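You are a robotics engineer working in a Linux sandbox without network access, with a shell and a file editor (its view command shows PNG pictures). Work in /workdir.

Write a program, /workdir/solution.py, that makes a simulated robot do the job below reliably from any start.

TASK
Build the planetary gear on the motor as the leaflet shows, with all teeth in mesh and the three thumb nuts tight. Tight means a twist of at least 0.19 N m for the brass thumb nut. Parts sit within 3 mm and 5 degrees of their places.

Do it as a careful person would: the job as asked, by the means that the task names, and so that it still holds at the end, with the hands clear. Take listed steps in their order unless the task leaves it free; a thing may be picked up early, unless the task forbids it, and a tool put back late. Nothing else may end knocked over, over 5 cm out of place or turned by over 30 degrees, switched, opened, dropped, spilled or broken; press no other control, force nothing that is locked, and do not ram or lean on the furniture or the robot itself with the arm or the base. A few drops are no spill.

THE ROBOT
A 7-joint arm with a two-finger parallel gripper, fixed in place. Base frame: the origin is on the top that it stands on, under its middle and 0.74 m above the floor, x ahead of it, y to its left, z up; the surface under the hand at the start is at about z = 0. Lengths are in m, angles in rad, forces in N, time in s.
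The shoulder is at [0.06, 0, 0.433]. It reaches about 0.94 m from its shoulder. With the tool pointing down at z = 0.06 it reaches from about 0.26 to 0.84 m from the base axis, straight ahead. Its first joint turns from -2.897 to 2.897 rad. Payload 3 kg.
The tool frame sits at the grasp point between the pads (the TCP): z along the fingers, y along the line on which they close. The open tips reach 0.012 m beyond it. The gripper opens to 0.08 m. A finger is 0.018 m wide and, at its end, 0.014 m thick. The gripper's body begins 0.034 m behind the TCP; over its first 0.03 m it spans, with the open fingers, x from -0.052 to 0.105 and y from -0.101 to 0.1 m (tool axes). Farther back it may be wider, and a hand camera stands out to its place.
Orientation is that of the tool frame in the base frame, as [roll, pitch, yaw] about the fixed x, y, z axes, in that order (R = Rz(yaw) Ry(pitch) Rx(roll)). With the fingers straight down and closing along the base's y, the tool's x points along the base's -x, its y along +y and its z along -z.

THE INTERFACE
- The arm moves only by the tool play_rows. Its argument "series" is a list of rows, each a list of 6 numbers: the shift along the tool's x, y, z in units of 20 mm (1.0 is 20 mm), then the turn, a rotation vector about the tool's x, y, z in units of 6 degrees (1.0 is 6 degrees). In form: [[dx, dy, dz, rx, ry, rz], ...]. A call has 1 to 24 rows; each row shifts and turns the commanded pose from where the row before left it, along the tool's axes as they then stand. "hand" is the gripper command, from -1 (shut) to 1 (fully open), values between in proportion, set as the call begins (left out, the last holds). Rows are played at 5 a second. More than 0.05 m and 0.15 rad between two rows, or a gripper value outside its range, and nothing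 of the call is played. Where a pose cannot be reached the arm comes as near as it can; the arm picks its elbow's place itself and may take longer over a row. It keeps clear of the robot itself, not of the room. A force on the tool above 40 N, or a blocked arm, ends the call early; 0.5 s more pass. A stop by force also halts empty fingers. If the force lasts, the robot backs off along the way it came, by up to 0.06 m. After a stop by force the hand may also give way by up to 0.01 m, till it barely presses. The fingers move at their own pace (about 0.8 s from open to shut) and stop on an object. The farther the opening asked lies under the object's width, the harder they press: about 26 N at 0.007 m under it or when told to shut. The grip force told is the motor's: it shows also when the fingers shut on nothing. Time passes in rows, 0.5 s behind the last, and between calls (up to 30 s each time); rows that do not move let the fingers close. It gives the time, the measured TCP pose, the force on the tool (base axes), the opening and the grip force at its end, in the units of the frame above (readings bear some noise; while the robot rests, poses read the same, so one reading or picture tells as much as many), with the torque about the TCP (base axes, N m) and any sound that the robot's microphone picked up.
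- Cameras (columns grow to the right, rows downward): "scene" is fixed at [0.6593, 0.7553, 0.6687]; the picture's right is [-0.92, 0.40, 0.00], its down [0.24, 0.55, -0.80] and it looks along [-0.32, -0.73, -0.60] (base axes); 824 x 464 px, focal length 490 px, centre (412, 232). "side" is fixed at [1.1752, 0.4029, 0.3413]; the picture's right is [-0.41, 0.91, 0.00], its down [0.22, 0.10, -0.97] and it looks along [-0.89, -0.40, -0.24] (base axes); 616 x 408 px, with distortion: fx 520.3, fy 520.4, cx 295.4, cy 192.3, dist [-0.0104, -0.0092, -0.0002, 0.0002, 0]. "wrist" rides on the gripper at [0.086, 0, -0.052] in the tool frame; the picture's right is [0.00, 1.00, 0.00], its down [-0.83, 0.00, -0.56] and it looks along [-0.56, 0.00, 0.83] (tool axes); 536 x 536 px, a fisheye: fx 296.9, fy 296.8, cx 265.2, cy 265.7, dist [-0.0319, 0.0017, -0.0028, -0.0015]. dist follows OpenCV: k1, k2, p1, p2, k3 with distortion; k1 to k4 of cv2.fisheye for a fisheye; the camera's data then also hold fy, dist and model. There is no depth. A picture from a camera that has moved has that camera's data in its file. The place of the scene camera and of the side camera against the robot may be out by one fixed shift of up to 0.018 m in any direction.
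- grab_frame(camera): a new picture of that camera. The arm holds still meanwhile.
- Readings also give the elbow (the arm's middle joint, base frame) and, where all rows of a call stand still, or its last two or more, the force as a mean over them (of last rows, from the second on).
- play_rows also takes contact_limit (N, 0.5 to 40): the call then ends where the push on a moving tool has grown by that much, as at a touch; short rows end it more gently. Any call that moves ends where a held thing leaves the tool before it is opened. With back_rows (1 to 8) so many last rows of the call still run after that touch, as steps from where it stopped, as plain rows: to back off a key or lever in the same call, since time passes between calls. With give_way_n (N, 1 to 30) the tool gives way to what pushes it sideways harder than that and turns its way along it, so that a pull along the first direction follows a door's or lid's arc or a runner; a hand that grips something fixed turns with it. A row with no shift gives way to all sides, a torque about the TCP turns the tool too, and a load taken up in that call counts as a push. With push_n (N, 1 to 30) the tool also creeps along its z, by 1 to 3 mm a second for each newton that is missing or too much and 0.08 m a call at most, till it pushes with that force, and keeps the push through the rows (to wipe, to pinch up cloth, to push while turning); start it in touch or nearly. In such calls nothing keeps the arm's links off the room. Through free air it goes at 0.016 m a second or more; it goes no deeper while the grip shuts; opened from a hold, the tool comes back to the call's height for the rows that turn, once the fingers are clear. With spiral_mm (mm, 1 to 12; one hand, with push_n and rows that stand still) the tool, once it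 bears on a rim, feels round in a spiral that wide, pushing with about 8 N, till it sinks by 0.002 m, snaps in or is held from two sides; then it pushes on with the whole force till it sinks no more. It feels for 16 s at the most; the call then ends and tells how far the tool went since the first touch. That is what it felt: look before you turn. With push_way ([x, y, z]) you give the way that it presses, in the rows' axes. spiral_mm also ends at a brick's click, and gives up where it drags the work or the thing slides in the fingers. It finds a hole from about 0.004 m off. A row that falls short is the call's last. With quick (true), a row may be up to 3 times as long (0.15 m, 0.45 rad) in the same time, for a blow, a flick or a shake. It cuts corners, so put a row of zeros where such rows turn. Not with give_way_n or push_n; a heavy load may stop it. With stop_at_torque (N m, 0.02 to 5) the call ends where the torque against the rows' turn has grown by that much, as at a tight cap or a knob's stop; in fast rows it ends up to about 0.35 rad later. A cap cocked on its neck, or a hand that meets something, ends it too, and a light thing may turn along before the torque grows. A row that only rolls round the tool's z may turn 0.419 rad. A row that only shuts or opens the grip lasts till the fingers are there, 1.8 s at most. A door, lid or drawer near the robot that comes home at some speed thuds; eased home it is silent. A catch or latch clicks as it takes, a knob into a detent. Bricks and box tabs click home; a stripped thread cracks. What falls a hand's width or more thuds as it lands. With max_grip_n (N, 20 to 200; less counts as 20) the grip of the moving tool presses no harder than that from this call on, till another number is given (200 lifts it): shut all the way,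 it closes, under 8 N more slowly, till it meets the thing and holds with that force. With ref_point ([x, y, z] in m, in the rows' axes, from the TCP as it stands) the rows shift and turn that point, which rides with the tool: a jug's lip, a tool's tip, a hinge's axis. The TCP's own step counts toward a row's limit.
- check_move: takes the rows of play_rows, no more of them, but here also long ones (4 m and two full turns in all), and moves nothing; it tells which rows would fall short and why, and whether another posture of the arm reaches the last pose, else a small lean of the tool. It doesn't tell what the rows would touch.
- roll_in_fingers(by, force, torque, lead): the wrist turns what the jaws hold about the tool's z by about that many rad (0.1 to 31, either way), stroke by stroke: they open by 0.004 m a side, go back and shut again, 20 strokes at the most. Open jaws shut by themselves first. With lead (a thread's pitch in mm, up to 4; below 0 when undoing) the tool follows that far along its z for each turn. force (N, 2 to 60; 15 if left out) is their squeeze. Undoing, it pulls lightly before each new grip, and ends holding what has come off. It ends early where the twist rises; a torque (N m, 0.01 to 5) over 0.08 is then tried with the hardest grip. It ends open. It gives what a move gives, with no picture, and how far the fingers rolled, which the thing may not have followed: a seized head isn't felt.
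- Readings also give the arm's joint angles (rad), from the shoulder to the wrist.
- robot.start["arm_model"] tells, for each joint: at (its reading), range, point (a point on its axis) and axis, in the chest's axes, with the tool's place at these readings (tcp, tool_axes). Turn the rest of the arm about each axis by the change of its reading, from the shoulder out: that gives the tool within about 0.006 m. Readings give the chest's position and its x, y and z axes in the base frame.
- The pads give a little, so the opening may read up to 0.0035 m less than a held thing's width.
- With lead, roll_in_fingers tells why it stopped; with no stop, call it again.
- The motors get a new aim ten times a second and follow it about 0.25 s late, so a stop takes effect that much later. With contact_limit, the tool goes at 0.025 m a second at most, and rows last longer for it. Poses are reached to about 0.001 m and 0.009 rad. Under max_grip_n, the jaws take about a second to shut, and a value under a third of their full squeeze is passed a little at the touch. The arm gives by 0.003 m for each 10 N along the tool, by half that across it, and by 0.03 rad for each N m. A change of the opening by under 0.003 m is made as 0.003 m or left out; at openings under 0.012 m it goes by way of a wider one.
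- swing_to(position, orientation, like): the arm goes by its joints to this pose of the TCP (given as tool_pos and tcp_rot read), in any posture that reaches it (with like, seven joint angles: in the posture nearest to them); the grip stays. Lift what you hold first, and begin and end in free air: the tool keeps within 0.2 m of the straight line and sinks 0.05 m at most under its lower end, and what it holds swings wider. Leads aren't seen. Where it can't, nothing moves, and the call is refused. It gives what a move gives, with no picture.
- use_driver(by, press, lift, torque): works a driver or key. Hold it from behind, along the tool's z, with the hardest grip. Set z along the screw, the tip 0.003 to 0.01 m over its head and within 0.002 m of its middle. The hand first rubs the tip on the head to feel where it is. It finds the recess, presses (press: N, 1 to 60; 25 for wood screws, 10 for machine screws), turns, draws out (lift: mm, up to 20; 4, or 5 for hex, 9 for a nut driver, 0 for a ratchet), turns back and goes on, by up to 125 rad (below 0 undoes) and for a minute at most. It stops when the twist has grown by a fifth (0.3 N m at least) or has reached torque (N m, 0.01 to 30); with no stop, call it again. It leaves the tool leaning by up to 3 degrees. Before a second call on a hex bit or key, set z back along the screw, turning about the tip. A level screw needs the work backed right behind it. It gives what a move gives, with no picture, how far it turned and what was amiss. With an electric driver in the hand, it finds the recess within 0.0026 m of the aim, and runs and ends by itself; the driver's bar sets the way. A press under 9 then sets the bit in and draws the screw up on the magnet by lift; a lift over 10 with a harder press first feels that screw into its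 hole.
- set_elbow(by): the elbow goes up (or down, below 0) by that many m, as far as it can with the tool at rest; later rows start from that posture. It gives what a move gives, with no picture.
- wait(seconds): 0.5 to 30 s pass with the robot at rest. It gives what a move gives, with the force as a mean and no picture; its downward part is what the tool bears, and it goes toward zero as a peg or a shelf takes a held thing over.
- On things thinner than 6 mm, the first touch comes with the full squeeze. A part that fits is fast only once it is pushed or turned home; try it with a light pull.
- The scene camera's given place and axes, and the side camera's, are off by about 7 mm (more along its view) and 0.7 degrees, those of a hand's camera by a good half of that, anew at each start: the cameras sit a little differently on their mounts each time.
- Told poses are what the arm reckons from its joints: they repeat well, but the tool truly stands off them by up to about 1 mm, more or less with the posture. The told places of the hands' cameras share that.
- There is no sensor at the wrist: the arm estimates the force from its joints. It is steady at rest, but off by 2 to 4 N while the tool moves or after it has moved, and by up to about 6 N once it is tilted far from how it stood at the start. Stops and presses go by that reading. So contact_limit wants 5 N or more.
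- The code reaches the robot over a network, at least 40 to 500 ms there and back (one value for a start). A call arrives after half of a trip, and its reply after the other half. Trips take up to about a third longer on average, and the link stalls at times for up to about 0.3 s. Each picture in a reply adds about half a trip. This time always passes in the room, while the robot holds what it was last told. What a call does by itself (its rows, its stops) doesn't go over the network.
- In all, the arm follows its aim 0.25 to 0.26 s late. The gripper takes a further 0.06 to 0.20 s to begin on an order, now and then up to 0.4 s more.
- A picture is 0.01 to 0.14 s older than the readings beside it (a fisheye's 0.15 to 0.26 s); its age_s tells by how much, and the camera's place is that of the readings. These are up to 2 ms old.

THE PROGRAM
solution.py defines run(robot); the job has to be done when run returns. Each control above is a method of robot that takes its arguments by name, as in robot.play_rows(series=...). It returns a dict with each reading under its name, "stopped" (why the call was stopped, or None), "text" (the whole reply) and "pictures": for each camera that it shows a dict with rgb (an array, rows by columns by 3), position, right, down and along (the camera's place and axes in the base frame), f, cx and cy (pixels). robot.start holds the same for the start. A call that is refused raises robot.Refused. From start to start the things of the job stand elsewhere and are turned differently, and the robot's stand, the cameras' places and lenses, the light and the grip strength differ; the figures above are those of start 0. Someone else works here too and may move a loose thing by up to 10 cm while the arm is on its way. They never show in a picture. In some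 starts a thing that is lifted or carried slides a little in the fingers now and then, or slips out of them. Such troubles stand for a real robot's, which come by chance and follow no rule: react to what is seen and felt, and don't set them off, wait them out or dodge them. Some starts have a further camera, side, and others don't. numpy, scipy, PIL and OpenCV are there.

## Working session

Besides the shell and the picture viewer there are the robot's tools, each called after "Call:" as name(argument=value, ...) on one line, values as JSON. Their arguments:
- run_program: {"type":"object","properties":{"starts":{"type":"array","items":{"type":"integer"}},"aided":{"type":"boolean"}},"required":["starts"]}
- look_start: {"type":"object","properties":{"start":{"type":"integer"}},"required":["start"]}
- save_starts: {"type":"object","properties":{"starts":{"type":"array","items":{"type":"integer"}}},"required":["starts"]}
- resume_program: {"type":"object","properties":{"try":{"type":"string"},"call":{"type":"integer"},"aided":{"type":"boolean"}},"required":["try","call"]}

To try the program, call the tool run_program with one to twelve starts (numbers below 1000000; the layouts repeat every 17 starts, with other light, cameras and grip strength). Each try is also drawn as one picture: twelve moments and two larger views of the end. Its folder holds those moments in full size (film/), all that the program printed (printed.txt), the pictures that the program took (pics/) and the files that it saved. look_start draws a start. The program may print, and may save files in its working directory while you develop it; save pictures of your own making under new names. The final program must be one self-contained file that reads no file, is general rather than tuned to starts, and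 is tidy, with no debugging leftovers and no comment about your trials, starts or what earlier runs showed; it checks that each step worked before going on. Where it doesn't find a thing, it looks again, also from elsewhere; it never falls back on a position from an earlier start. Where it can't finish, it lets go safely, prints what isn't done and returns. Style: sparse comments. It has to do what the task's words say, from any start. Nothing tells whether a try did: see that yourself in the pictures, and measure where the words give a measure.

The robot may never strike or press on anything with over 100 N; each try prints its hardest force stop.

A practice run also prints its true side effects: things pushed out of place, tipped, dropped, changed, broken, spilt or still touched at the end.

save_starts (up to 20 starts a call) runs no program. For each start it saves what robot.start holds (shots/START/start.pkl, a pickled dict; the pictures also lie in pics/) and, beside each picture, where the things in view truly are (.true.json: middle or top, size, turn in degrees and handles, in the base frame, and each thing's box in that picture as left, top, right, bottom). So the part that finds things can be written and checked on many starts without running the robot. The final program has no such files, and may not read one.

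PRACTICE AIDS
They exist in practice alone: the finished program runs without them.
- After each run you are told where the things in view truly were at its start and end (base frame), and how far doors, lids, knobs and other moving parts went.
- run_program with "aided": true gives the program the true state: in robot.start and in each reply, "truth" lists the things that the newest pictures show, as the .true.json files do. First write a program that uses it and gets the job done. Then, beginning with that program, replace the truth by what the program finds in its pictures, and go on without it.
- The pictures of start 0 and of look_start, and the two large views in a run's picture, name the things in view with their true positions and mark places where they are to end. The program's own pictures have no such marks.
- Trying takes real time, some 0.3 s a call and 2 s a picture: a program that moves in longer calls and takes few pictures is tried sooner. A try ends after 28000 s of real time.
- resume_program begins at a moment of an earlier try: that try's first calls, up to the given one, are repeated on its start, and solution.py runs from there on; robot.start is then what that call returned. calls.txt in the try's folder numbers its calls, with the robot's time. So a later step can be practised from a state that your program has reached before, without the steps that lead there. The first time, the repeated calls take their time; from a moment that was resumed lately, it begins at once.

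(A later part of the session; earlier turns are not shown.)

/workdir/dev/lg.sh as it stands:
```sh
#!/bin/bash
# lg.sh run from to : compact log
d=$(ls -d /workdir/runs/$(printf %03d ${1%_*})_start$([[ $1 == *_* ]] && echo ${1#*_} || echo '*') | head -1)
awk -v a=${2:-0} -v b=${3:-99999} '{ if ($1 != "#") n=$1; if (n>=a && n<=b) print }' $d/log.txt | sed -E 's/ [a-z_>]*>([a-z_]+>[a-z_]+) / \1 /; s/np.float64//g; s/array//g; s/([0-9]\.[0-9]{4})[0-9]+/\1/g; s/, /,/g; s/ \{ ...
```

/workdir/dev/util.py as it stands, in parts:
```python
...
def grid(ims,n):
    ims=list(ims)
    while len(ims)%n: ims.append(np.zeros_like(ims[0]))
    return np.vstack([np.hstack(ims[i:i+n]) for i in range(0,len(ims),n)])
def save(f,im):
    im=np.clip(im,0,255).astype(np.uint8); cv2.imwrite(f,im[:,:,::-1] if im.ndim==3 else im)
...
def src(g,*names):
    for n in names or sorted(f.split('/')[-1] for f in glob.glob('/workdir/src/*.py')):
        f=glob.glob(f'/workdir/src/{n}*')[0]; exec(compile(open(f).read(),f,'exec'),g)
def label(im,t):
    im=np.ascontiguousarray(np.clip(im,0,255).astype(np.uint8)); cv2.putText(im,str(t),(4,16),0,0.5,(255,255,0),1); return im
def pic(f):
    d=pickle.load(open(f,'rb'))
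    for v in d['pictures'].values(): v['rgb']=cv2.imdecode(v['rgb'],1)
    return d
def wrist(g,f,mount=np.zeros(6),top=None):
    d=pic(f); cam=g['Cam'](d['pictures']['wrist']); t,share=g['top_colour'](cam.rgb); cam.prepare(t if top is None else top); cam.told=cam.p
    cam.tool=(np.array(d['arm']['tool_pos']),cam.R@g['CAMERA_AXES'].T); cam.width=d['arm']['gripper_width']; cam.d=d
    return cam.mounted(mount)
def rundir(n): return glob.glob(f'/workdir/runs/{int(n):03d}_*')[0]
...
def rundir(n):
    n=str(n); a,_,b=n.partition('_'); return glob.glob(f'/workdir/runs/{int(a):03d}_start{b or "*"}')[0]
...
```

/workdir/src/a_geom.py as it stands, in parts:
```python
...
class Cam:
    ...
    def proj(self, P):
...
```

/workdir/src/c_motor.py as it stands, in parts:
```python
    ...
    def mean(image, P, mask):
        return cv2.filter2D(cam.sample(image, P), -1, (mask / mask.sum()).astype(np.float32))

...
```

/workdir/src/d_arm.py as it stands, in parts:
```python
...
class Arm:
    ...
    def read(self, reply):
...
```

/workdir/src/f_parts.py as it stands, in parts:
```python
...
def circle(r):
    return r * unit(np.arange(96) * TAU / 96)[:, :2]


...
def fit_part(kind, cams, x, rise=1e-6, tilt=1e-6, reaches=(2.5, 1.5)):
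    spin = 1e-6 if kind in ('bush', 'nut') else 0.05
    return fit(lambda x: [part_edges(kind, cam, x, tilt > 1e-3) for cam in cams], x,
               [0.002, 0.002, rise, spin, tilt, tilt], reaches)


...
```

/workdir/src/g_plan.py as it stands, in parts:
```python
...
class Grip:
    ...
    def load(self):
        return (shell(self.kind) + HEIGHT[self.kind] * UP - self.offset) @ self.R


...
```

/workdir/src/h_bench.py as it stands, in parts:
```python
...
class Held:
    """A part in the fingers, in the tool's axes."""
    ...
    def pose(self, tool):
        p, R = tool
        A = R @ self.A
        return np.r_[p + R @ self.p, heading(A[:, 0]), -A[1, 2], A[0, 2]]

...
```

```bash
cd /workdir; W=330 dev/lg.sh 14 69 | grep -E '#|stopped|PIC.*mount>look' | grep -v '# off' | cut -c1-330
```

```text
   # inspect bush [ 0.792  -0.1058] [ 0.7898 -0.1055  0.019  -0.      0.     -0.    ] 0.6951
   # before [ 0.7898 -0.1058  0.019  -0.      0.     -0.    ] 0.8170
   # gripped [ 0.7897 -0.1058  0.019   3.927   0.     -0.    ] 0.6551 -5.8522e-13 0.011
83 PIC mount>look
   # in hand [-0.0783  0.1358 -0.     -0.     -0.      0.    ] 0.65
96 t188.6 play_ mount>grip n3 {'hand': -0.525} p[374.1,-39.7,91.6] r[-3.14,-0.004,-2.621] F[-1.83,1.73,2.81] w0.0116 g3.6 stopped in row 1: the force on the tool passed its limit at 40 N (the readings are from after the stop); the c {'stops so far': '1,the hardest at 40 N','stopped in row 1': 'the force on the tool passed its li
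98 PIC mount>look
   # placed bush [-3.7618  3.9764] -0.0648 0.2439
   # inspect bush [0.819  0.0122] [0.8168 0.0118 0.019  0.     0.     0.    ] 0.9756
   # before [ 0.8169  0.0115  0.019  -0.      0.      0.    ] 1.0
   # gripped [0.8168 0.0112 0.019  1.5708 0.     0.    ] 0.9333 -5.0888e-14 0.011
113 PIC mount>look
   # in hand [ 0.1143  0.4177 -0.      0.      0.      0.    ] 0.8448
128 PIC mount>look
   # placed bush [-0.5039  0.1762] -0.0648 0.7926
   # inspect sun [0.692 0.003] [ 0.6901  0.0034  0.018   0.3022 -0.     -0.    ] 1.0
   # flat 257.3157 0.2456
   # before [ 0.6902  0.0032  0.018   0.3006 -0.      0.    ] 0.9761
   # gripped [0.6903 0.0027 0.018  4.492  0.     0.    ] 0.965 0.1514 0.0334
142 PIC mount>look
   # in hand [ -0.0388  -0.0809  -0.     -15.9902   0.       0.    ] 0.1621
155 t304.1 play_ mount>insert n6 {'contact_limit': 6} p[398.0,-26.1,101.9] r[-3.135,0.004,0.527] F[-1.4,1.3,-0.5] w0.0 g32.4 stopped in row 3: the force on the tool passed its limit at 40 N (the readings are from after the stop); the c {'stops so far': '2,the hardest at 40 N','stopped in row 3': 'the force on the tool passed its
158 PIC mount>look
   # placed sun [-3.541   3.3811] -13.6905 0.1428
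   # inspect planet [ 0.5105 -0.1811] [ 0.5089 -0.1795  0.018   0.1856  0.      0.    ] 1.0
   # before [ 0.5087 -0.1795  0.018   0.1849  0.      0.    ] 1.0
   # gripped [ 0.5089 -0.1799  0.018   2.2782  0.     -0.    ] 0.9390 -0.0608 0.0324
173 PIC mount>look
   # in hand [ 0.034  -0.0362  0.      0.0944  0.      0.    ] 0.9715
178 t343.9 play_ mount>insert n6 {'contact_limit': 6} p[400.7,5.0,109.9] r[-3.135,0.0,-1.569] F[-3.1,1.5,1.0] w0.0324 g44.7 stopped in row 4: the force on the tool changed by as much as was asked; the commanded pose now lies on the ro {'stops so far': '2,the hardest at 40 N','stopped in row 4': "the force on the tool changed by 
181 PIC mount>look
   # placed planet [-0.3665  0.2264] -4.5278 0.9396
   # inspect planet [0.5837 0.0882] [ 0.5823  0.0878  0.018   0.3474  0.     -0.    ] 1.0
   # before [ 0.5824  0.0878  0.018   0.3478  0.     -0.    ] 0.9962
   # gripped [ 0.5822  0.0877  0.018   2.9632  0.     -0.    ] 0.9227 -0.1489 0.0324
196 PIC mount>look
   # in hand [ 0.0065 -0.0148 -0.      0.4659 -0.      0.    ] 0.8983
209 PIC mount>look
   # placed planet [0.4394 0.2817] 0.1029 0.9396
   # inspect planet [ 0.6383 -0.0928] [ 0.6363 -0.092   0.018   0.1567  0.     -0.    ] 1.0
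   # before [ 0.6364 -0.092   0.018   0.1571  0.     -0.    ] 1.0
   # gripped [ 0.6379 -0.092   0.018   2.7732 -0.     -0.    ] 0.9430 -0.1068 0.0324
224 PIC mount>look
   # in hand [-0.0177  0.0233  0.     -0.0572 -0.     -0.    ] 0.9268
229 t426.0 play_ mount>insert n6 {'contact_limit': 6} p[425.9,-39.1,109.5] r[-3.14,-0.004,2.618] F[-2.0,-0.6,0.0] w0.0324 g45.1 stopped in row 6: the force on the tool changed by as much as was asked; the commanded pose now lies on the ro {'stops so far': '2,the hardest at 40 N','stopped in row 6': "the force on the tool changed
232 PIC mount>look
   # placed planet [ 0.0645 -0.5189] 3.2723 0.8716
   # inspect ring [0.3068 0.1202] [0.3076 0.1196 0.018  0.0278 0.     0.    ] 0.9827
   # before [ 0.3076  0.1198  0.018   0.0283  0.     -0.    ] 0.8923
   # gripped [ 0.3076  0.1196  0.018   4.5647  0.     -0.    ] 0.8946 -0.0879 0.0132
247 PIC mount>look
   # in hand [-0.0811  0.2658 -0.      4.4846  0.     -0.    ] 0.1642
256 t471.2 play_ mount>insert n6 {'contact_limit': 6} p[400.3,-74.5,91.3] r[3.134,0.003,-3.14] F[-1.2,1.3,0.6] w0.013 g45.2 stopped in row 6: the force on the tool changed by as much as was asked; the commanded pose now lies on the ro {'stops so far': '2,the hardest at 40 N','stopped in row 6': "the force on the tool changed by 
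259 PIC mount>look
   # placed ring [ 0.0005 -0.6985] 0.1027 0.8461
   # inspect retainer [ 0.144 -0.233] [ 0.1422 -0.2332  0.01    1.0131 -0.     -0.    ] 0.8227
   # before [ 0.1422 -0.2329  0.01    1.0128 -0.     -0.    ] 0.9010
   # gripped [ 0.1419 -0.2328  0.01    5.1989 -0.     -0.    ] 0.8058 -0.1529 0.0212
276 PIC mount>look
   # in hand [ 0.0576  0.0088 -0.      0.1626  0.      0.    ] 0.8349
286 PIC mount>look
   # placed retainer [-0.0426  0.5427] -0.2205 0.7475
   # inspect nut [ 0.5739 -0.0114] [ 0.5729 -0.0111  0.014   0.      0.      0.    ] 0.7173
   # before [ 0.5727 -0.0112  0.014  -0.      0.      0.    ] 0.9202
   # gripped [ 0.5731 -0.0114  0.014   2.618   0.      0.    ] 0.8137 -3.3077e-13 0.0236
301 PIC mount>look
   # in hand [ 0.0789 -0.0389 -0.     -0.     -0.      0.    ] 0.8235
303 t560.9 play_ mount>insert n16 {'contact_limit': 5} p[400.4,5.7,122.5] r[-3.138,0.002,-1.569] F[-1.3,1.8,-1.2] w0.0236 g45.0 stopped in row 13: the force on the tool changed by as much as was asked; the commanded pose now lies on the r {'stops so far': '2,the hardest at 40 N','stopped in row 13': "the force on the tool change
   # t: 626.8
   # t: 689.5
   # t: 775.0
309 PIC mount>look
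   # placed nut [-0.2605  0.3573] -0.0648 0.9565
   # inspect nut [0.4867 0.1265] [ 0.4864  0.1266  0.014  -0.      0.      0.    ] 0.6956
   # before [ 0.486   0.1267  0.014   0.     -0.      0.    ] 0.9855
   # gripped [ 0.4858  0.1268  0.014   4.7124 -0.      0.    ] 0.9905 0.0 0.024
326 PIC mount>look
   # in hand [-0.0199  0.0029 -0.     -0.     -0.      0.    ] 0.8867
328 t810.0 play_ mount>insert n16 {'contact_limit': 5} p[374.3,-39.5,123.1] r[-3.14,0.0,-2.62] F[-1.7,1.4,0.2] w0.024 g45.3 stopped in row 11: the force on the tool changed by as much as was asked; the commanded pose now lies on the r {'stops so far': '2,the hardest at 40 N','stopped in row 11': "the force on the tool changed by
   # t: 874.5
   # t: 937.6
   # t: 998.1
334 PIC mount>look
   # placed nut [-0.2193  0.596 ] -0.0648 0.9057
   # inspect nut [0.7586 0.146 ] [ 0.7582  0.1456  0.014  -0.     -0.      0.    ] 0.7536
   # before [ 0.7582  0.146   0.014  -0.     -0.      0.    ] 0.8913
   # gripped [ 0.7588  0.1466  0.014   3.4034 -0.      0.    ] 0.9423 -3.0533e-13 0.0238
349 PIC mount>look
   # in hand [-0.0811  0.0331 -0.     -0.      0.      0.    ] 0.8942
351 t1031.2 play_ mount>insert n16 {'contact_limit': 5} p[426.4,-39.6,122.2] r[-3.142,0.003,2.625] F[0.3,1.2,-1.1] w0.0236 g45.3 stopped in row 13: the force on the tool changed by as much as was asked; the commanded pose now lies on the r {'stops so far': '2,the hardest at 40 N','stopped in row 13': "the force on the tool chang
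   # t: 1095.7
   # t: 1158.3
   # t: 1221.7
357 PIC mount>look
   # placed nut [-0.3316  0.2784] -0.0648 0.7826
```

View /workdir/runs/014_start9/film.png

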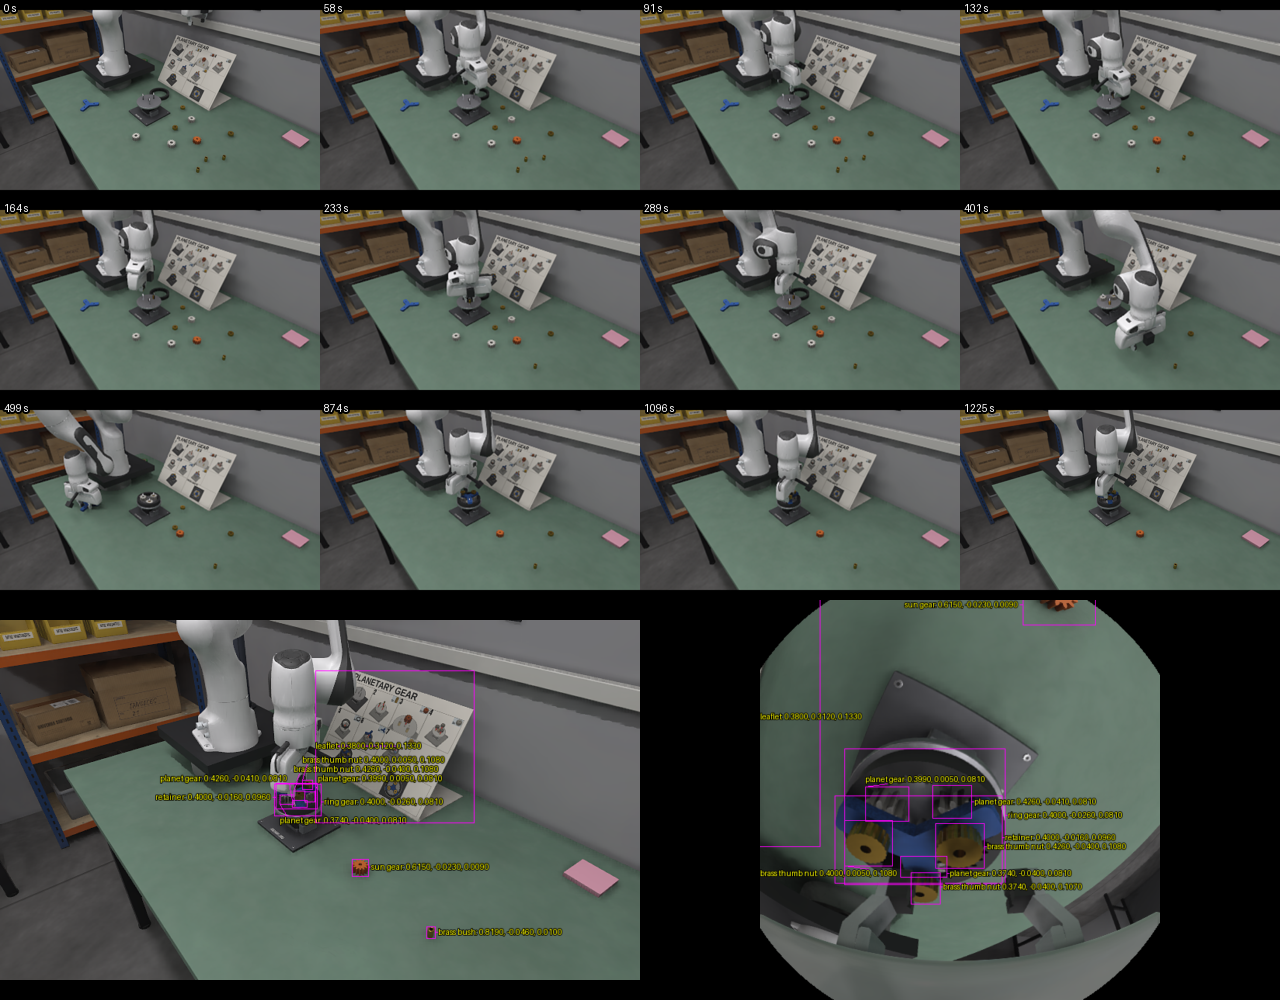

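```bash
cd /workdir; W=150 dev/lg.sh 14 76 98 | grep -v '#' | cut -c1-140; W=150 dev/lg.sh 14 135 144 | grep -v '#'| cut -c1-140; cd dev; python3 -c "
from util import *
ims=[]
for n in (77,83,98,137,142,247):
    import os
    fs=sorted(glob.glob(rundir(14)+'/p0*.pkl'),key=lambda f:abs(int(f[-8:-4])-n)); d=pic(fs[0]); ims.append(label(cv2.resize(d['pictures']['wrist']['rgb'][200:480,128:408],None,fx=1.2,fy=1.2),fs[0][-8:-4]))
save('a.png',grid(ims,3))"
```

```text
76 t153.8 play_ fetch>take n9 {'contact_limit': 7} p[789.6,-105.7,19.4] r[-3.14,-0.004,-2.358] F[-2.1,0.8,0.6] w0.0236 g0.1  
77 t155.3 play_ take>grip n3 {'hand': -1.0} p[789.6,-105.7,19.5] r[-3.14,-0.004,-2.358] F[-2.11,0.65,0.57] w0.011 g44.6  
78 PIC mount>fetch>take>look
79 t157.5 play_ fetch>take n4 p[789.6,-105.0,44.1] r[-3.14,-0.004,-2.358] F[0.5,-0.3,-1.5] w0.011 g44.7  
80 t159.4 play_ mount>travel n5 p[789.5,-105.6,168.5] r[3.14,0.0,-2.358] F[-0.1,-0.3,-2.0] w0.011 g45.2  
81 t163.0 swing travel>swing n0 p[374.2,-39.6,169.8] r[-3.142,-0.011,-2.615] F[-0.5,0.8,0.2] w0.011 g45.5  
82 t164.3 play_ mount>travel n3 p[374.4,-39.5,143.5] r[-3.14,-0.002,-2.621] F[-1.01,1.41,0.67] w0.011 g45.1  
83 PIC mount>look
84 t166.9 play_ mount>insert n7 {'contact_limit': 6} p[374.6,-39.3,132.0] r[-3.14,-0.002,-2.621] F[-1.9,0.4,-0.7] w0.011 g45.2  
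85 t168.8 play_ mount>insert n6 {'contact_limit': 6} p[374.8,-39.4,128.1] r[-3.14,-0.004,-2.621] F[-0.4,-0.1,0.1] w0.011 g45.1  
86 t170.5 play_ mount>insert n5 {'contact_limit': 6} p[374.6,-39.7,124.1] r[-3.14,-0.002,-2.621] F[-2.1,1.2,-0.3] w0.011 g44.8  
87 t172.5 play_ mount>insert n6 {'contact_limit': 6} p[374.5,-39.8,120.3] r[-3.14,-0.004,-2.621] F[-2.4,0.6,-0.4] w0.011 g44.9  
88 t174.4 play_ mount>insert n6 {'contact_limit': 6} p[374.5,-39.6,116.4] r[-3.14,-0.002,-2.621] F[-2.8,1.0,1.4] w0.011 g45.1  
89 t176.4 play_ mount>insert n6 {'contact_limit': 6} p[374.3,-39.7,112.3] r[-3.14,-0.004,-2.621] F[-2.0,1.1,0.1] w0.011 g44.9  
90 t178.4 play_ mount>insert n6 {'contact_limit': 6} p[374.8,-39.7,108.1] r[-3.14,-0.002,-2.621] F[-1.2,0.9,-0.2] w0.011 g45.2  
91 t180.3 play_ mount>insert n6 {'contact_limit': 6} p[374.5,-39.8,104.6] r[-3.14,-0.002,-2.621] F[-1.5,1.0,-1.1] w0.011 g44.7  
92 t182.3 play_ mount>insert n6 {'contact_limit': 6} p[374.5,-39.5,100.3] r[-3.14,-0.004,-2.621] F[-3.1,0.5,-0.7] w0.011 g44.7  
93 t184.3 play_ mount>insert n6 {'contact_limit': 6} p[374.6,-39.9,96.1] r[-3.14,-0.002,-2.621] F[-1.5,1.9,-1.1] w0.011 g45.4  
94 t186.3 play_ mount>insert n6 {'contact_limit': 6} p[374.3,-39.6,92.0] r[-3.14,-0.004,-2.621] F[-0.7,0.6,0.7] w0.011 g44.8  
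95 t187.6 play_ mount>insert n3 {'contact_limit': 6} p[374.1,-39.6,91.5] r[-3.14,-0.004,-2.621] F[-1.7,1.9,-1.5] w0.011 g45.0  
96 t188.6 play_ mount>grip n3 {'hand': -0.525} p[374.1,-39.7,91.6] r[-3.14,-0.004,-2.621] F[-1.83,1.73,2.81] w0.0116 g3.6 stopped in row 1: 
97 t190.0 play_ mount n3 p[373.4,-39.3,139.6] r[-3.14,-0.004,-2.621] F[-0.6,1.4,0.8] w0.0116 g17.6  {'stops so far': '1,the hardest at 40 N'
98 PIC mount>look
135 PIC mount>fetch>take>look
136 t254.4 play_ fetch>take n8 {'contact_limit': 7} p[693.3,3.7,20.9] r[-3.138,0.0,-2.841] F[-0.6,-0.5,0.0] w0.0468 g0.1  {'stops so far': '
137 t256.0 play_ take>grip n3 {'hand': -1.0} p[693.4,3.7,21.0] r[-3.138,0.0,-2.841] F[-0.71,-0.48,0.0] w0.0334 g45.1  {'stops so far': '1,th
138 PIC mount>fetch>take>look
139 t258.0 play_ fetch>take n4 p[692.8,4.4,45.3] r[-3.138,0.0,-2.841] F[-3.1,0.8,-1.6] w0.0334 g45.0  {'stops so far': '1,the hardest at 40 
140 t259.9 play_ mount>travel n5 p[692.8,4.5,169.2] r[-3.138,-0.002,-2.841] F[-1.5,1.4,-1.1] w0.0334 g44.9  {'stops so far': '1,the hardest 
141 t262.5 swing travel>swing n0 p[614.5,-18.9,175.2] r[-3.136,-0.003,-1.815] F[-2.1,1.1,-1.5] w0.0 g26.4 the held thing left the tool; the 
142 PIC mount>look
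143 t268.5 play_ mount>insert n24 {'contact_limit': 6} p[569.0,-19.9,165.3] r[-3.136,-0.002,-1.314] F[-2.0,2.1,-0.8] w0.0 g31.8  {'stops so 
144 t274.0 play_ mount>insert n24 {'contact_limit': 6} p[522.3,-21.8,155.9] r[-3.135,-0.002,-0.815] F[-1.0,0.2,-0.9] w0.0 g31.5  {'stops so 
```

View /workdir/dev/a.png

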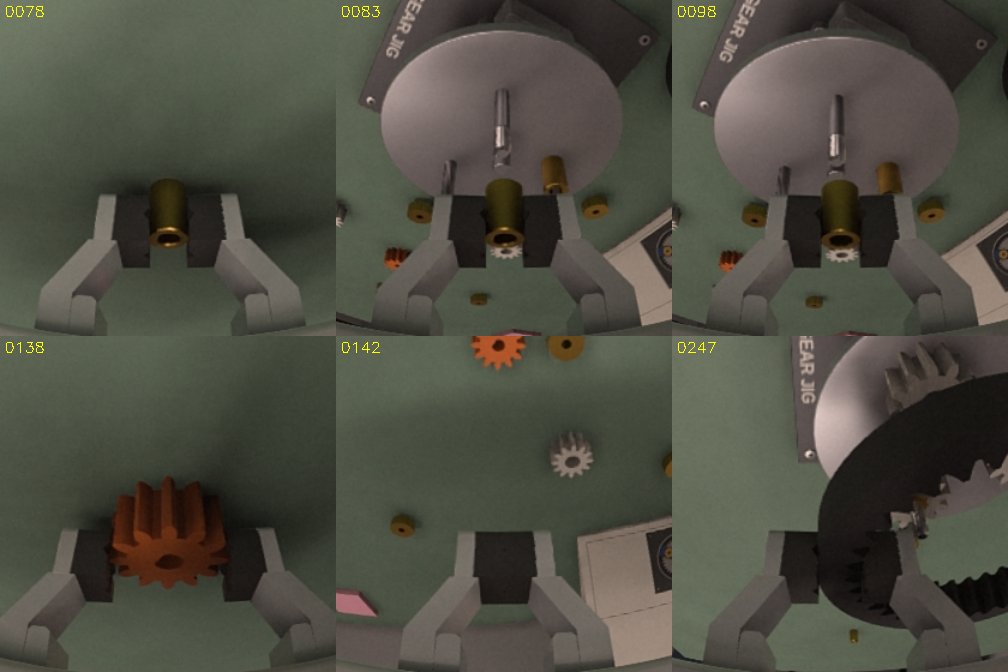

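```bash
cd /workdir/dev; cat >> util.py <<'E'
def mount_of(n):
    import re
    l=[l for l in open(rundir(n)+'/log.txt') if l.startswith('   # close')][0]
    return np.array(re.findall(r'\[([^\]]*)\]',l)[-1].split(),float)
def W(g,n,k): return wrist(g,f'{rundir(n)}/p{k:04d}.pkl',mount_of(n))
def draw(g,cam,kind,x,box=None,s=2,gain=1.0,foot=False):
    im=cv2.resize(np.clip(cam.rgb*gain,0,255).astype(np.uint8),None,fx=s,fy=s,interpolation=cv2.INTER_CUBIC)
    _,P,T,_,seen=g['part_edges'](kind,cam,x,foot); seen=seen&g['in_sight'](cam,P); uv=(cam.proj(P)+0.5)*s-0.5
    for u,v in uv[seen]: cv2.circle(im,(int(round(u)),int(round(v))),0,(0,255,0),1)
    if box is None:
        c=uv[seen].mean(0).astype(int); h=int(150*s/2); box=(max(c[0]-h,0),max(c[1]-h,0),2*h,2*h)
    return im[box[1]:box[1]+box[3],box[0]:box[0]+box[2]]
E
python3 - <<'E'
from util import *
src(globals())
import re
L=open(rundir(14)+'/log.txt').read().split('\n')
i=[k for k,l in enumerate(L) if 'gripped' in l and '4.5647' in l][0]; n=int(L[i-1].split()[0]); print(n)
a=W(globals(),14,n); b=W(globals(),14,247)
x,sh=fit_part('ring',[a],np.array([0.3076,0.1196,0.018,4.5647,0,0])); h=Held('ring',x,a.tool); x0=h.pose(b.tool)
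x1,sh1=fit_part('ring',[b],x0,0.002,0.05,(8,5,3,2,1.5)); print(sh,x0,x1-x0,sh1)
save('a.png',np.hstack([draw(globals(),a,'ring',x,(440,400,560,560),gain=2),draw(globals(),b,'ring',x0,(440,400,560,560),gain=2)]))
E
```

```text
242
0.8966942148760331 [ 0.4005 -0.0252  0.1417 -1.5686  0.0031 -0.0015] [ 0.     -0.     -0.0027  0.0017 -0.0026 -0.0009] 0.8171641791044776
```

View /workdir/dev/a.png

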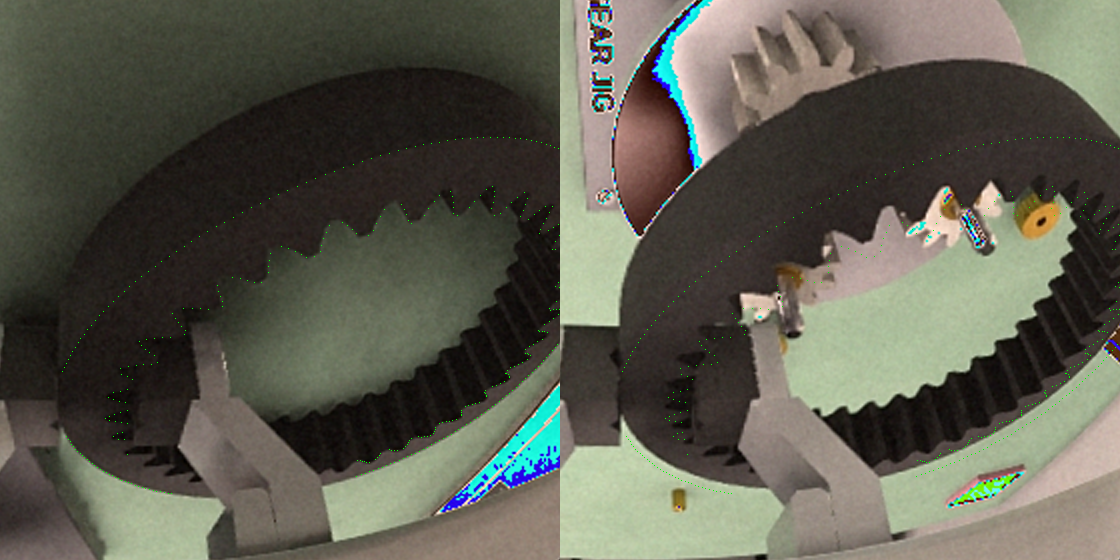

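```bash
cd /workdir; grep -A14 -E '^30[4-6] ' runs/014_start9/log.txt | grep -vE '^(tool_pos|tcp_rot|ft_force|torque|gripper|joint|elbow|chest)' | cut -c1-900 | head -24; grep -E '^(329|330|331|352|353|354) ' runs/014_start9/log.txt | cut -c1-700 | sed -E "s/'stops so far[^,]*,[^,]*,//"; cat runs/014_start9/printed.txt | head
```

```text
304 t626.8 roll_ mount>insert n0 {'by': 30, 'force': 15, 'torque': 0.3, 'lead': 1.0} p[400.6, 5.8, 119.2] r[3.138, -0.009, 0.506] F[-0.98, 2.18, -2.28] T[-0.1, 0.16, -0.07] w0.0378 g0.1  {'stops so far': '2, the hardest at 40 N', 'fingers rolled': 19.897, 'strokes': 7}
   # t: 626.8
mean force: [-0.98, 2.18, -2.28]
stops so far: 2, the hardest at 40 N
fingers rolled: 19.897
--
305 t689.5 roll_ mount>insert n0 {'by': 30, 'force': 15, 'torque': 0.3, 'lead': 1.0} p[400.2, 5.5, 116.1] r[3.141, 0.0, 0.489] F[-1.58, 0.79, -0.94] T[0.1, 0.09, -0.08] w0.0378 g0.0  {'stops so far': '2, the hardest at 40 N', 'fingers rolled': 15.708, 'strokes': 6}
   # t: 689.5
mean force: [-1.58, 0.79, -0.94]
stops so far: 2, the hardest at 40 N
fingers rolled: 15.708
--
306 t775.0 roll_ mount>insert n0 {'by': 30, 'force': 15, 'torque': 0.3, 'lead': 1.0} p[400.5, 5.4, 115.7] r[3.142, 0.009, 2.763] F[-3.78, 1.73, -0.37] T[-0.06, -0.18, 0.0] w0.0376 g0.1  {'stops so far': '2, the hardest at 40 N', 'fingers rolled': 11.345, 'strokes': 9}
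   # t: 775.0
mean force: [-3.78, 1.73, -0.37]
stops so far: 2, the hardest at 40 N
fingers rolled: 11.345
329 t874.5 roll_ mount>insert n0 {'by': 30, 'force': 15, 'torque': 0.3, 'lead': 1.0} p[374.8, -39.7, 118.7] r[-3.129, 0.003, 0.332] F[-0.88, 0.89, -2.79] T[0.05, -0.07, -0.04] w0.0384 g0.1  { 'fingers rolled': 19.024, 'strokes': 7}
330 t937.6 roll_ mount>insert n0 {'by': 30, 'force': 15, 'torque': 0.3, 'lead': 1.0} p[374.3, -39.7, 116.0] r[-3.133, -0.009, 0.33] F[-2.7, 0.48, -1.39] T[0.06, -0.03, -0.15] w0.0384 g0.0  { 'fingers rolled': 15.708, 'strokes': 6}
331 t998.1 roll_ mount>insert n0 {'by': 30, 'force': 15, 'torque': 0.3, 'lead': 1.0} p[374.3, -39.5, 115.5] r[3.131, -0.005, 1.981] F[-1.6, 2.41, -1.18] T[-0.12, 0.0, 0.15] w0.0388 g0.1 the twist at the wrist rose to the torque asked for { 'fingers rolled': 7.679, 'strokes': 7}
352 t1095.7 roll_ mount>insert n0 {'by': 30, 'force': 15, 'torque': 0.3, 'lead': 1.0} p[426.6, -39.4, 118.6] r[-3.138, 0.003, 0.523] F[-0.69, 0.43, -3.06] T[0.1, 0.06, 0.09] w0.038 g0.0  { 'fingers rolled': 17.802, 'strokes': 7}
353 t1158.3 roll_ mount>insert n0 {'by': 30, 'force': 15, 'torque': 0.3, 'lead': 1.0} p[426.1, -39.6, 115.7] r[-3.128, 0.002, 0.513] F[-2.65, 0.82, -1.38] T[0.13, -0.06, 0.01] w0.0378 g0.0  { 'fingers rolled': 15.708, 'strokes': 6}
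354 t1221.7 roll_ mount>insert n0 {'by': 30, 'force': 15, 'torque': 0.3, 'lead': 1.0} p[423.0, -41.3, 119.6] r[-3.141, 0.0, 0.535] F[-2.83, 0.41, -3.19] T[0.26, -0.02, 0.01] w0.0378 g0.1  { 'fingers rolled': 9.425, 'strokes': 7}
```

```bash
cd /workdir; grep -E '^(306|331|354)[ :.]' runs/014_start9/calls.txt | cut -c1-600; awk '/^306 /,/^307 /' runs/014_start9/log.txt | cut -c1-500 | tail -12;  awk '/^354 /,/^355 /' runs/014_start9/log.txt | cut -c1-500 | tail -12; awk '/^331 /,/^332 /' runs/014_start9/log.txt | cut -c1-500 | tail -9; ls -la --time-style=full-iso runs/014_start9 | sed -n '4,5p;$p'
```

```text
306 775.0 s roll_in_fingers
331 998.1 s roll_in_fingers
354 1221.7 s roll_in_fingers
mean force: [-3.78, 1.73, -0.37]
torque: [-0.06, -0.18, 0.0]
gripper_width: 0.0376
gripper_force: 0.1
joint angles: [0.093, 0.321, 0.016, 2.834, 0.356, -0.023, 0.131]
elbow: [0.2371, 0.0179, 0.7071]
chest position: [-0.0001, 0.0001, 0.4331]
chest axes: [[1.0, 0.0, 0.0], [0.0, 1.0, 0.0], [0.0, 0.0, 1.0]]
stops so far: 2, the hardest at 40 N
fingers rolled: 11.345
strokes: 9
307 t776.5 play_ mount>grip n3 {'hand': 0.14000000000000012} p[400.5, 5.5, 115.6] r[3.142, 0.009, 2.763] F[-3.89, 1.91, -0.43] T[-0.07, -0.16, -0.02] w0.0456 g0.0  {'stops so far': '2, the hardest at 40 N'}
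mean force: [-2.83, 0.41, -3.19]
torque: [0.26, -0.02, 0.01]
gripper_width: 0.0378
gripper_force: 0.1
joint angles: [0.463, 0.377, -0.361, 2.695, 0.962, 0.159, 1.773]
elbow: [0.2411, 0.0579, 0.6982]
chest position: [-0.0001, 0.0001, 0.4331]
chest axes: [[1.0, 0.0, 0.0], [0.0, 1.0, 0.0], [0.0, 0.0, 1.0]]
stops so far: 2, the hardest at 40 N
fingers rolled: 9.425
strokes: 7
355 t1223.2 play_ mount>grip n3 {'hand': 0.14500000000000002} p[423.0, -41.3, 119.5] r[-3.141, 0.0, 0.535] F[-2.45, 0.27, -3.47] T[0.27, -0.02, 0.0] w0.0458 g0.1  {'stops so far': '2, the hardest at 40 N'}
joint angles: [-0.084, 0.314, 0.136, 2.861, 0.756, -0.051, 0.452]
elbow: [0.236, -0.003, 0.708]
chest position: [-0.0001, 0.0001, 0.4331]
chest axes: [[1.0, 0.0, 0.0], [0.0, 1.0, 0.0], [0.0, 0.0, 1.0]]
stops so far: 2, the hardest at 40 N
fingers rolled: 7.679
strokes: 7
stopped: the twist at the wrist rose to the torque asked for
332 t999.7 play_ mount>grip n3 {'hand': 0.16999999999999993} p[374.3, -39.5, 115.5] r[3.131, -0.005, 1.981] F[-1.87, 2.27, -1.29] T[-0.11, 0.0, 0.12] w0.0468 g0.2  {'stops so far': '2, the hardest at 40 N'}
-rw-r--r--  1 agent agent    7819 1970-01-01 00:00:00.000000000 +0000 calls.txt
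drwxr-xr-x  2 agent agent    4096 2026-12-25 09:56:45.281245417 +0000 film
-rw-r--r--  1 agent agent 2766138 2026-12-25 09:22:32.833194884 +0000 start.pkl
```

```bash
cd /workdir; for d in runs/009_*; do echo $d $(stat -c %y $d/start.pkl | cut -c12-19) $(stat -c %y $d/p0037.pkl | cut -c12-19) $(stat -c %y $d/film.png | cut -c12-19); done; cd runs/014_start9; for f in p0004 p0068 p0128 p0209 p0286 p0301 p0309 p0326 p0334 p0357; do echo $f $(stat -c %y $f.pkl | cut -c12-19) $(grep -E "^$((10#${f#p})) " calls.txt); done; python3 -c "
import pickle;print(pickle.load(open('start.pkl','rb'))['arm_model']['range'])"
```

```text
runs/009_start0 08:36:33 08:37:55 00:00:00
runs/009_start1 08:36:15 08:37:38 00:00:00
runs/009_start12 08:36:38 08:37:57 00:00:00
runs/009_start14 08:36:15 08:37:39 00:00:00
runs/009_start3 08:36:35 08:37:59 00:00:00
runs/009_start7 08:36:15 08:37:35 00:00:00
runs/009_start8 08:36:14 08:37:36 00:00:00
runs/009_start9 08:36:37 08:38:00 00:00:00
p0004 09:22:52 4 11.2 s grab_frame
p0068 09:26:33 68 140.3 s grab_frame
p0128 09:29:19 128 241.1 s grab_frame
p0209 09:32:54 209 392.5 s grab_frame
p0286 09:36:44 286 530.1 s grab_frame
p0301 09:37:29 301 555.2 s grab_frame
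p0309 09:43:05 309 778.0 s grab_frame
p0326 09:43:49 326 804.7 s grab_frame
p0334 09:48:53 334 1001.0 s grab_frame
p0357 09:55:46 357 1224.6 s grab_frame
[[-2.86234, 2.86234], [-1.72788, 1.72788], [-2.86234, 2.86234], [0.10472, 3.03687], [-2.86234, 2.86234], [-0.57596, 3.12414], [-3.64774, 2.07694]]
```

```bash
cd /workdir; cat > solution.py <<'E'
import numpy as np
def run(robot):
    def play(tag, rows, **kw):
        r = robot.play_rows(series=rows, **kw)
        extra = {k: v for k, v in r.items() if 'sound' in k or 'hear' in k}
        print(tag, r['t'], (np.array(r['tool_pos']) * 1000).round(1), r['tcp_rot'], 'F', r.get('mean force', r['ft_force']), 'T', r['torque'], 'w', r['gripper_width'], 'q', r['joint angles'][4:], (r['stopped'] or '')[:40], extra or '', flush=True)
        return r
    Z = [[0.0] * 6]
    def roll(a, lead, step=0.415, **kw):
        n = int(np.ceil(abs(a) / step))
        return play('roll%.1f' % a, [[0, 0, lead * a / 6.283 / n / 20, 0, 0, np.degrees(a / n) / 6]] * n + Z * 2, **kw)
    r = roll(1.3, 1.0)
    for k in range(12):
        robot.play_rows(series=Z, hand=-0.15)
        robot.play_rows(series=[[0, 0, 0, 0, 0, -np.degrees(0.4) / 6]] * 12)
        r = play('shut', Z * 2, hand=-1)
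        r = roll(4.8, 1.0, stop_at_torque=0.15)
        if r['stopped']:
            break
    play('open', Z * 3, hand=-0.15)
    q7 = r['joint angles'][6] + r['joint angles'][4]
    roll(-2.5 - q7, 0)
    play('shut', Z * 3, hand=-1)
    for k in range(14):
        r = roll(0.05 if k < 8 else 0.2, 0, step=0.025)
    print(r['text'])
    play('open', Z * 3, hand=-0.15)
E
```

```text
(no output)
```

Call:
resume_program(try="runs/014_start9", call=303)

```text
start 9: the program ran to its end; ended at 618 s after 27 calls; force stops 2, the hardest at 40 N; side effects: none; picture: runs/015_start9/film.png
truly, at the start (base frame, m): sun gear middle [0.689, 0.002, 0.009], turned 167.0 degrees; ring gear middle [0.307, 0.119, 0.009], turned 62.0 degrees; retainer middle [0.146, -0.24, 0.005], turned -152.0 degrees; brass bush middle [0.816, 0.011, 0.01], turned 141.0 degrees; planet gear middle [0.508, -0.18, 0.009], turned -49.0 degrees; brass bush middle [0.789, -0.106, 0.01], turned 172.0 degrees; planet gear middle [0.582, 0.087, 0.009], turned 50.0 degrees; brass bush middle [0.777, -0.047, 0.01], turned -97.0 degrees; planet gear middle [0.635, -0.093, 0.009], turned 129.0 degrees; brass thumb nut middle [0.758, 0.145, 0.007], turned -111.0 degrees; brass thumb nut middle [0.572, -0.012, 0.007], turned -70.0 degrees; brass thumb nut middle [0.486, 0.126, 0.007], turned 147.0 degrees; leaflet middle [0.38, 0.312, 0.133], turned -2.0 degrees
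truly, at the end (base frame, m): sun gear middle [0.615, -0.023, 0.009], turned -136.0 degrees; ring gear middle [0.4, -0.026, 0.081], turned 70.0 degrees; retainer middle [0.4, -0.016, 0.096], turned 0.0 degrees; brass bush middle [0.426, -0.04, 0.082], turned -176.0 degrees; planet gear middle [0.399, 0.005, 0.081], turned 73.0 degrees; brass bush middle [0.819, -0.046, 0.01], turned 38.0 degrees; planet gear middle [0.374, -0.04, 0.081], turned 75.0 degrees; brass bush middle [0.4, 0.005, 0.082], turned -14.0 degrees; planet gear middle [0.426, -0.041, 0.081], turned 106.0 degrees; brass thumb nut middle [0.758, 0.145, 0.007], turned -111.0 degrees; brass thumb nut middle [0.4, 0.005, 0.113], turned -43.0 degrees; brass thumb nut middle [0.486, 0.126, 0.007], turned 147.0 degrees; leaflet middle [0.38, 0.312, 0.133], turned -2.0 degrees
 1.08, -0.45] T [0.03, 0.28, 0.08] w 0.0238 q [-1.557, 0.646, -0.888]  
roll0.1 590.2 [400.2   5.4 121.2] [-3.138, 0.005, -1.248] F [-2.75, 1.15, -0.13] T [0.01, -0.04, -0.05] w 0.0238 q [-1.555, 0.644, -0.843]  
roll0.1 591.7 [400.2   5.4 121.2] [-3.138, 0.005, -1.3] F [-0.8, 1.59, -1.24] T [-0.11, 0.2, -0.08] w 0.0238 q [-1.555, 0.641, -0.791]  
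roll0.1 593.2 [400.2   5.4 121.2] [-3.14, 0.005, -1.355] F [-1.61, 0.83, -1.03] T [0.03, 0.03, -0.05] w 0.0238 q [-1.555, 0.639, -0.737]  
roll0.1 594.8 [400.2   5.4 121.2] [-3.14, 0.005, -1.4] F [-2.0, 1.85, -0.49] T [-0.08, 0.02, -0.1] w 0.0238 q [-1.559, 0.646, -0.691]  
roll0.1 596.3 [400.3   5.4 121.2] [-3.14, 0.005, -1.448] F [-1.68, 1.91, 0.31] T [-0.1, 0.0, -0.15] w 0.0238 q [-1.559, 0.644, -0.641]  
roll0.1 597.9 [400.3   5.4 121.2] [-3.14, 0.005, -1.501] F [-1.29, 0.14, -0.73] T [0.02, 0.06, -0.05] w 0.0238 q [-1.559, 0.642, -0.59]  
roll0.1 599.4 [400.3   5.4 121.2] [-3.14, 0.005, -1.55] F [-1.84, -0.39, 0.33] T [0.1, -0.03, -0.02] w 0.0238 q [-1.557, 0.639, -0.539]  
roll0.2 602.3 [400.3   5.4 121.2] [-3.14, 0.005, -1.749] F [-0.07, 1.65, -0.61] T [-0.09, 0.08, 0.03] w 0.0238 q [-1.56, 0.642, -0.339]  
roll0.2 605.0 [400.4   5.4 121.1] [-3.14, 0.007, -1.95] F [-3.26, 1.51, -0.69] T [0.06, -0.29, 0.0] w 0.0238 q [-1.562, 0.642, -0.136]  
roll0.2 607.7 [400.4   5.4 121.1] [-3.14, 0.007, -2.149] F [-2.36, -1.69, -1.06] T [0.34, -0.04, -0.08] w 0.0238 q [-1.56, 0.634, 0.065]  
roll0.2 610.4 [400.4   5.4 121.1] [-3.14, 0.007, -2.348] F [-0.89, -0.62, 0.07] T [0.14, 0.06, -0.13] w 0.0238 q [-1.564, 0.637, 0.265]  
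roll0.2 613.2 [400.4   5.3 121. ] [-3.14, 0.007, -2.548] F [-1.53, 1.41, -0.98] T [-0.01, 0.11, -0.04] w 0.0238 q [-1.567, 0.642, 0.468]  
roll0.2 615.9 [400.5   5.3 121. ] [3.142, 0.005, -2.749] F [-0.4, 0.39, 0.01] T [0.05, 0.1, -0.21] w 0.0238 q [-1.559, 0.635, 0.663]  
t: 615.9
tool_pos: [0.4005, 0.0053, 0.121]
tcp_rot: [3.142, 0.005, -2.749]
ft_force: [0.0, 0.5, -0.3]
mean force: [-0.4, 0.39, 0.01]
torque: [0.05, 0.1, -0.21]
gripper_width: 0.0238
gripper_force: 44.9
joint angles: [-1.407, 0.756, 1.056, 2.695, -1.559, 0.635, 0.663]
elbow: [0.171, -0.2311, 0.6351]
joints allow a turn about the tool's z of: [1.396, -4.189]
chest position: [-0.0001, 0.0001, 0.4331]
chest axes: [[1.0, 0.0, 0.0], [0.0, 1.0, 0.0], [0.0, 0.0, 1.0]]
stops so far: 2, the hardest at 40 N
open 617.8 [400.5   5.3 121. ] [3.142, 0.005, -2.749] F [-0.26, 0.53, -0.31] T [0.08, 0.08, -0.2] w 0.0338 q [-1.559, 0.635, 0.663]
```

```bash
cd /workdir; head -9 runs/015_start9/printed.txt | cut -c1-200
```

```text
roll1.3 562.8 [400.4   5.5 122.4] [3.142, 0.002, -2.864] F [-1.65, 0.42, 0.45] T [0.15, 0.1, 0.01] w 0.0236 q [0.52, 0.021, -0.648]  
shut 569.9 [400.4   5.2 122.8] [3.142, 0.0, 1.551] F [-2.78, 1.18, -0.07] T [-0.07, 0.06, -0.06] w 0.0236 q [-1.557, 0.665, -3.644]  
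roll4.8 575.0 [400.3   5.3 121.8] [3.142, 0.003, 3.032] F [-2.08, -0.53, 3.3] T [0.2, 0.1, -0.03] w 0.0236 q [-1.555, 0.637, 1.168]  
shut 580.6 [400.5   5.2 121.3] [3.14, -0.004, 1.554] F [-2.54, 0.97, -0.97] T [0.03, 0.12, -0.13] w 0.0238 q [-1.566, 0.661, -3.641]  
roll4.8 581.7 [400.6   5.2 121.2] [3.14, -0.003, 1.29] F [-1.6, -0.1, -1.5] T [0.22, 0.03, 0.05] w 0.0238 q [-1.566, 0.658, -3.377] stopped in row 2: the torque grew by the 
open 583.2 [400.6   5.2 121.2] [3.14, -0.003, 1.29] F [-1.37, -0.02, -1.51] T [0.2, 0.02, 0.02] w 0.0338 q [-1.566, 0.658, -3.375]  
roll2.4 585.6 [400.3   5.4 121.3] [-3.138, 0.005, -1.155] F [-2.43, 0.13, -1.88] T [0.13, -0.09, 0.01] w 0.0338 q [-1.557, 0.648, -0.937]  
shut 587.1 [400.2   5.4 121.2] [-3.138, 0.005, -1.154] F [-3.55, 0.17, -2.33] T [0.09, -0.08, 0.01] w 0.0238 q [-1.557, 0.648, -0.939]  
roll0.1 588.6 [400.2   5.4 121.2] [-3.138, 0.005, -1.202] F [0.08, 1.08, -0.45] T [0.03, 0.28, 0.08] w 0.0238 q [-1.557, 0.646, -0.888]  
```

```bash
cd /workdir; cat > solution.py <<'E'
import numpy as np
def run(robot):
    Z = [[0.0] * 6]
    def nut():
        T = robot.grab_frame(camera='scene')['truth']
        T = T['things'] if isinstance(T, dict) else T
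        return [(t['yaw'], t['centre'][2]) for t in T if 'nut' in t['name'] and t['centre'][2] > 0.05]
    def roll(a, step=0.4, **kw):
        n = int(np.ceil(abs(a) / step))
        return robot.play_rows(series=[[0, 0, 0, 0, 0, np.degrees(a / n) / 6]] * n + Z * 2, **kw)
    def say(tag, r):
        new = {k: v for k, v in r.items() if k not in robot.start and k not in ('truth', 'pictures')}
        print(tag, 'yaw', round(np.degrees(r['tcp_rot'][2])), 'z', r['tool_pos'][2], 'T', r['torque'], 'g', r['gripper_force'], nut(), r['stopped'] or '', {k: v for k, v in new.items() if 'allow' not in k} or '', flush=True)
    print(nut())
    for k in range(4):
        r = robot.roll_in_fingers(by=3.0, force=15, torque=0.25, lead=1.0)
        say('roll', r)
        if r['stopped']:
            break
    lo, hi = 0, 0
    roll(-1.2)
    say('shut', robot.play_rows(series=Z * 3, hand=-1))
    for k in range(16):
        say('step', roll(0.05 if k < 8 else 0.15, step=0.025))
    say('open', robot.play_rows(series=Z * 3, hand=-0.15))
E
```

```text
(no output)
```

Call:
resume_program(try="runs/014_start9", call=305, aided=true)

```text
start 9: the program ran to its end; ended at 834 s after 46 calls; force stops 0; side effects: none; picture: runs/016_start9/film.png
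truly, at the start (base frame, m): sun gear middle [0.689, 0.002, 0.009], turned 167.0 degrees; ring gear middle [0.307, 0.119, 0.009], turned 62.0 degrees; retainer middle [0.146, -0.24, 0.005], turned -152.0 degrees; brass bush middle [0.816, 0.011, 0.01], turned 141.0 degrees; planet gear middle [0.508, -0.18, 0.009], turned -49.0 degrees; brass bush middle [0.789, -0.106, 0.01], turned 172.0 degrees; planet gear middle [0.582, 0.087, 0.009], turned 50.0 degrees; brass bush middle [0.777, -0.047, 0.01], turned -97.0 degrees; planet gear middle [0.635, -0.093, 0.009], turned 129.0 degrees; brass thumb nut middle [0.758, 0.145, 0.007], turned -111.0 degrees; brass thumb nut middle [0.572, -0.012, 0.007], turned -70.0 degrees; brass thumb nut middle [0.486, 0.126, 0.007], turned 147.0 degrees; leaflet middle [0.38, 0.312, 0.133], turned -2.0 degrees
truly, at the end (base frame, m): sun gear middle [0.615, -0.023, 0.009], turned -136.0 degrees; ring gear middle [0.4, -0.026, 0.081], turned 70.0 degrees; retainer middle [0.4, -0.016, 0.096], turned 0.0 degrees; planet gear middle [0.399, 0.005, 0.081], turned 73.0 degrees; brass bush middle [0.819, -0.046, 0.01], turned 38.0 degrees; planet gear middle [0.374, -0.04, 0.081], turned 75.0 degrees; planet gear middle [0.426, -0.041, 0.081], turned 106.0 degrees; brass thumb nut middle [0.758, 0.145, 0.007], turned -111.0 degrees; brass thumb nut middle [0.4, 0.005, 0.108], turned 14.0 degrees; brass thumb nut middle [0.486, 0.126, 0.007], turned 147.0 degrees; leaflet middle [0.38, 0.312, 0.133], turned -2.0 degrees
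[(163.0, 0.108)]
roll yaw 25 z 0.1159 T [0.15, 0.15, -0.12] g 0.2 [(30.0, 0.108)]  
roll yaw 153 z 0.1155 T [0.21, -0.02, -0.08] g 0.1 [(29.0, 0.108)]  
roll yaw 100 z 0.116 T [0.09, -0.1, 0.05] g 0.0 [(29.0, 0.108)]  
roll yaw 49 z 0.1162 T [0.04, 0.02, 0.03] g 0.0 [(28.0, 0.108)]  
shut yaw 117 z 0.116 T [0.19, -0.25, -0.17] g 44.8 [(28.0, 0.108)]  
step yaw 115 z 0.116 T [-0.15, 0.23, 0.06] g 44.4 [(28.0, 0.108)]  
step yaw 112 z 0.116 T [-0.2, 0.22, 0.01] g 45.4 [(27.0, 0.108)]  
step yaw 109 z 0.1159 T [-0.16, 0.23, 0.12] g 44.7 [(27.0, 0.108)]  
step yaw 106 z 0.1159 T [-0.01, 0.2, 0.0] g 45.2 [(27.0, 0.108)]  
step yaw 103 z 0.1159 T [0.09, 0.12, 0.09] g 44.7 [(27.0, 0.108)]  
step yaw 101 z 0.1159 T [-0.1, -0.19, 0.18] g 45.6 [(27.0, 0.108)]  
step yaw 98 z 0.1159 T [0.04, 0.12, 0.19] g 45.0 [(24.0, 0.108)]  
step yaw 95 z 0.1159 T [0.13, -0.25, 0.2] g 45.0 [(23.0, 0.108)]  
step yaw 87 z 0.1159 T [-0.04, -0.23, 0.29] g 45.2 [(17.0, 0.108)]  
step yaw 78 z 0.1158 T [0.02, 0.43, 0.21] g 45.4 [(16.0, 0.108)]  
step yaw 69 z 0.1158 T [0.18, -0.12, 0.01] g 44.5 [(16.0, 0.108)]  
step yaw 61 z 0.1158 T [-0.03, -0.16, 0.17] g 45.5 [(16.0, 0.108)]  
step yaw 52 z 0.1158 T [-0.15, -0.1, 0.44] g 45.1 [(15.0, 0.108)]  
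step yaw 43 z 0.1157 T [0.27, 0.31, 0.01] g 45.2 [(14.0, 0.108)]  
step yaw 35 z 0.1157 T [0.21, 0.29, -0.16] g 45.3 [(14.0, 0.108)]  
step yaw 26 z 0.1157 T [0.24, 0.18, 0.11] g 44.6 [(14.0, 0.108)]  
open yaw 26 z 0.1157 T [-0.03, 0.12, -0.07] g 0.0 [(14.0, 0.108)]
```

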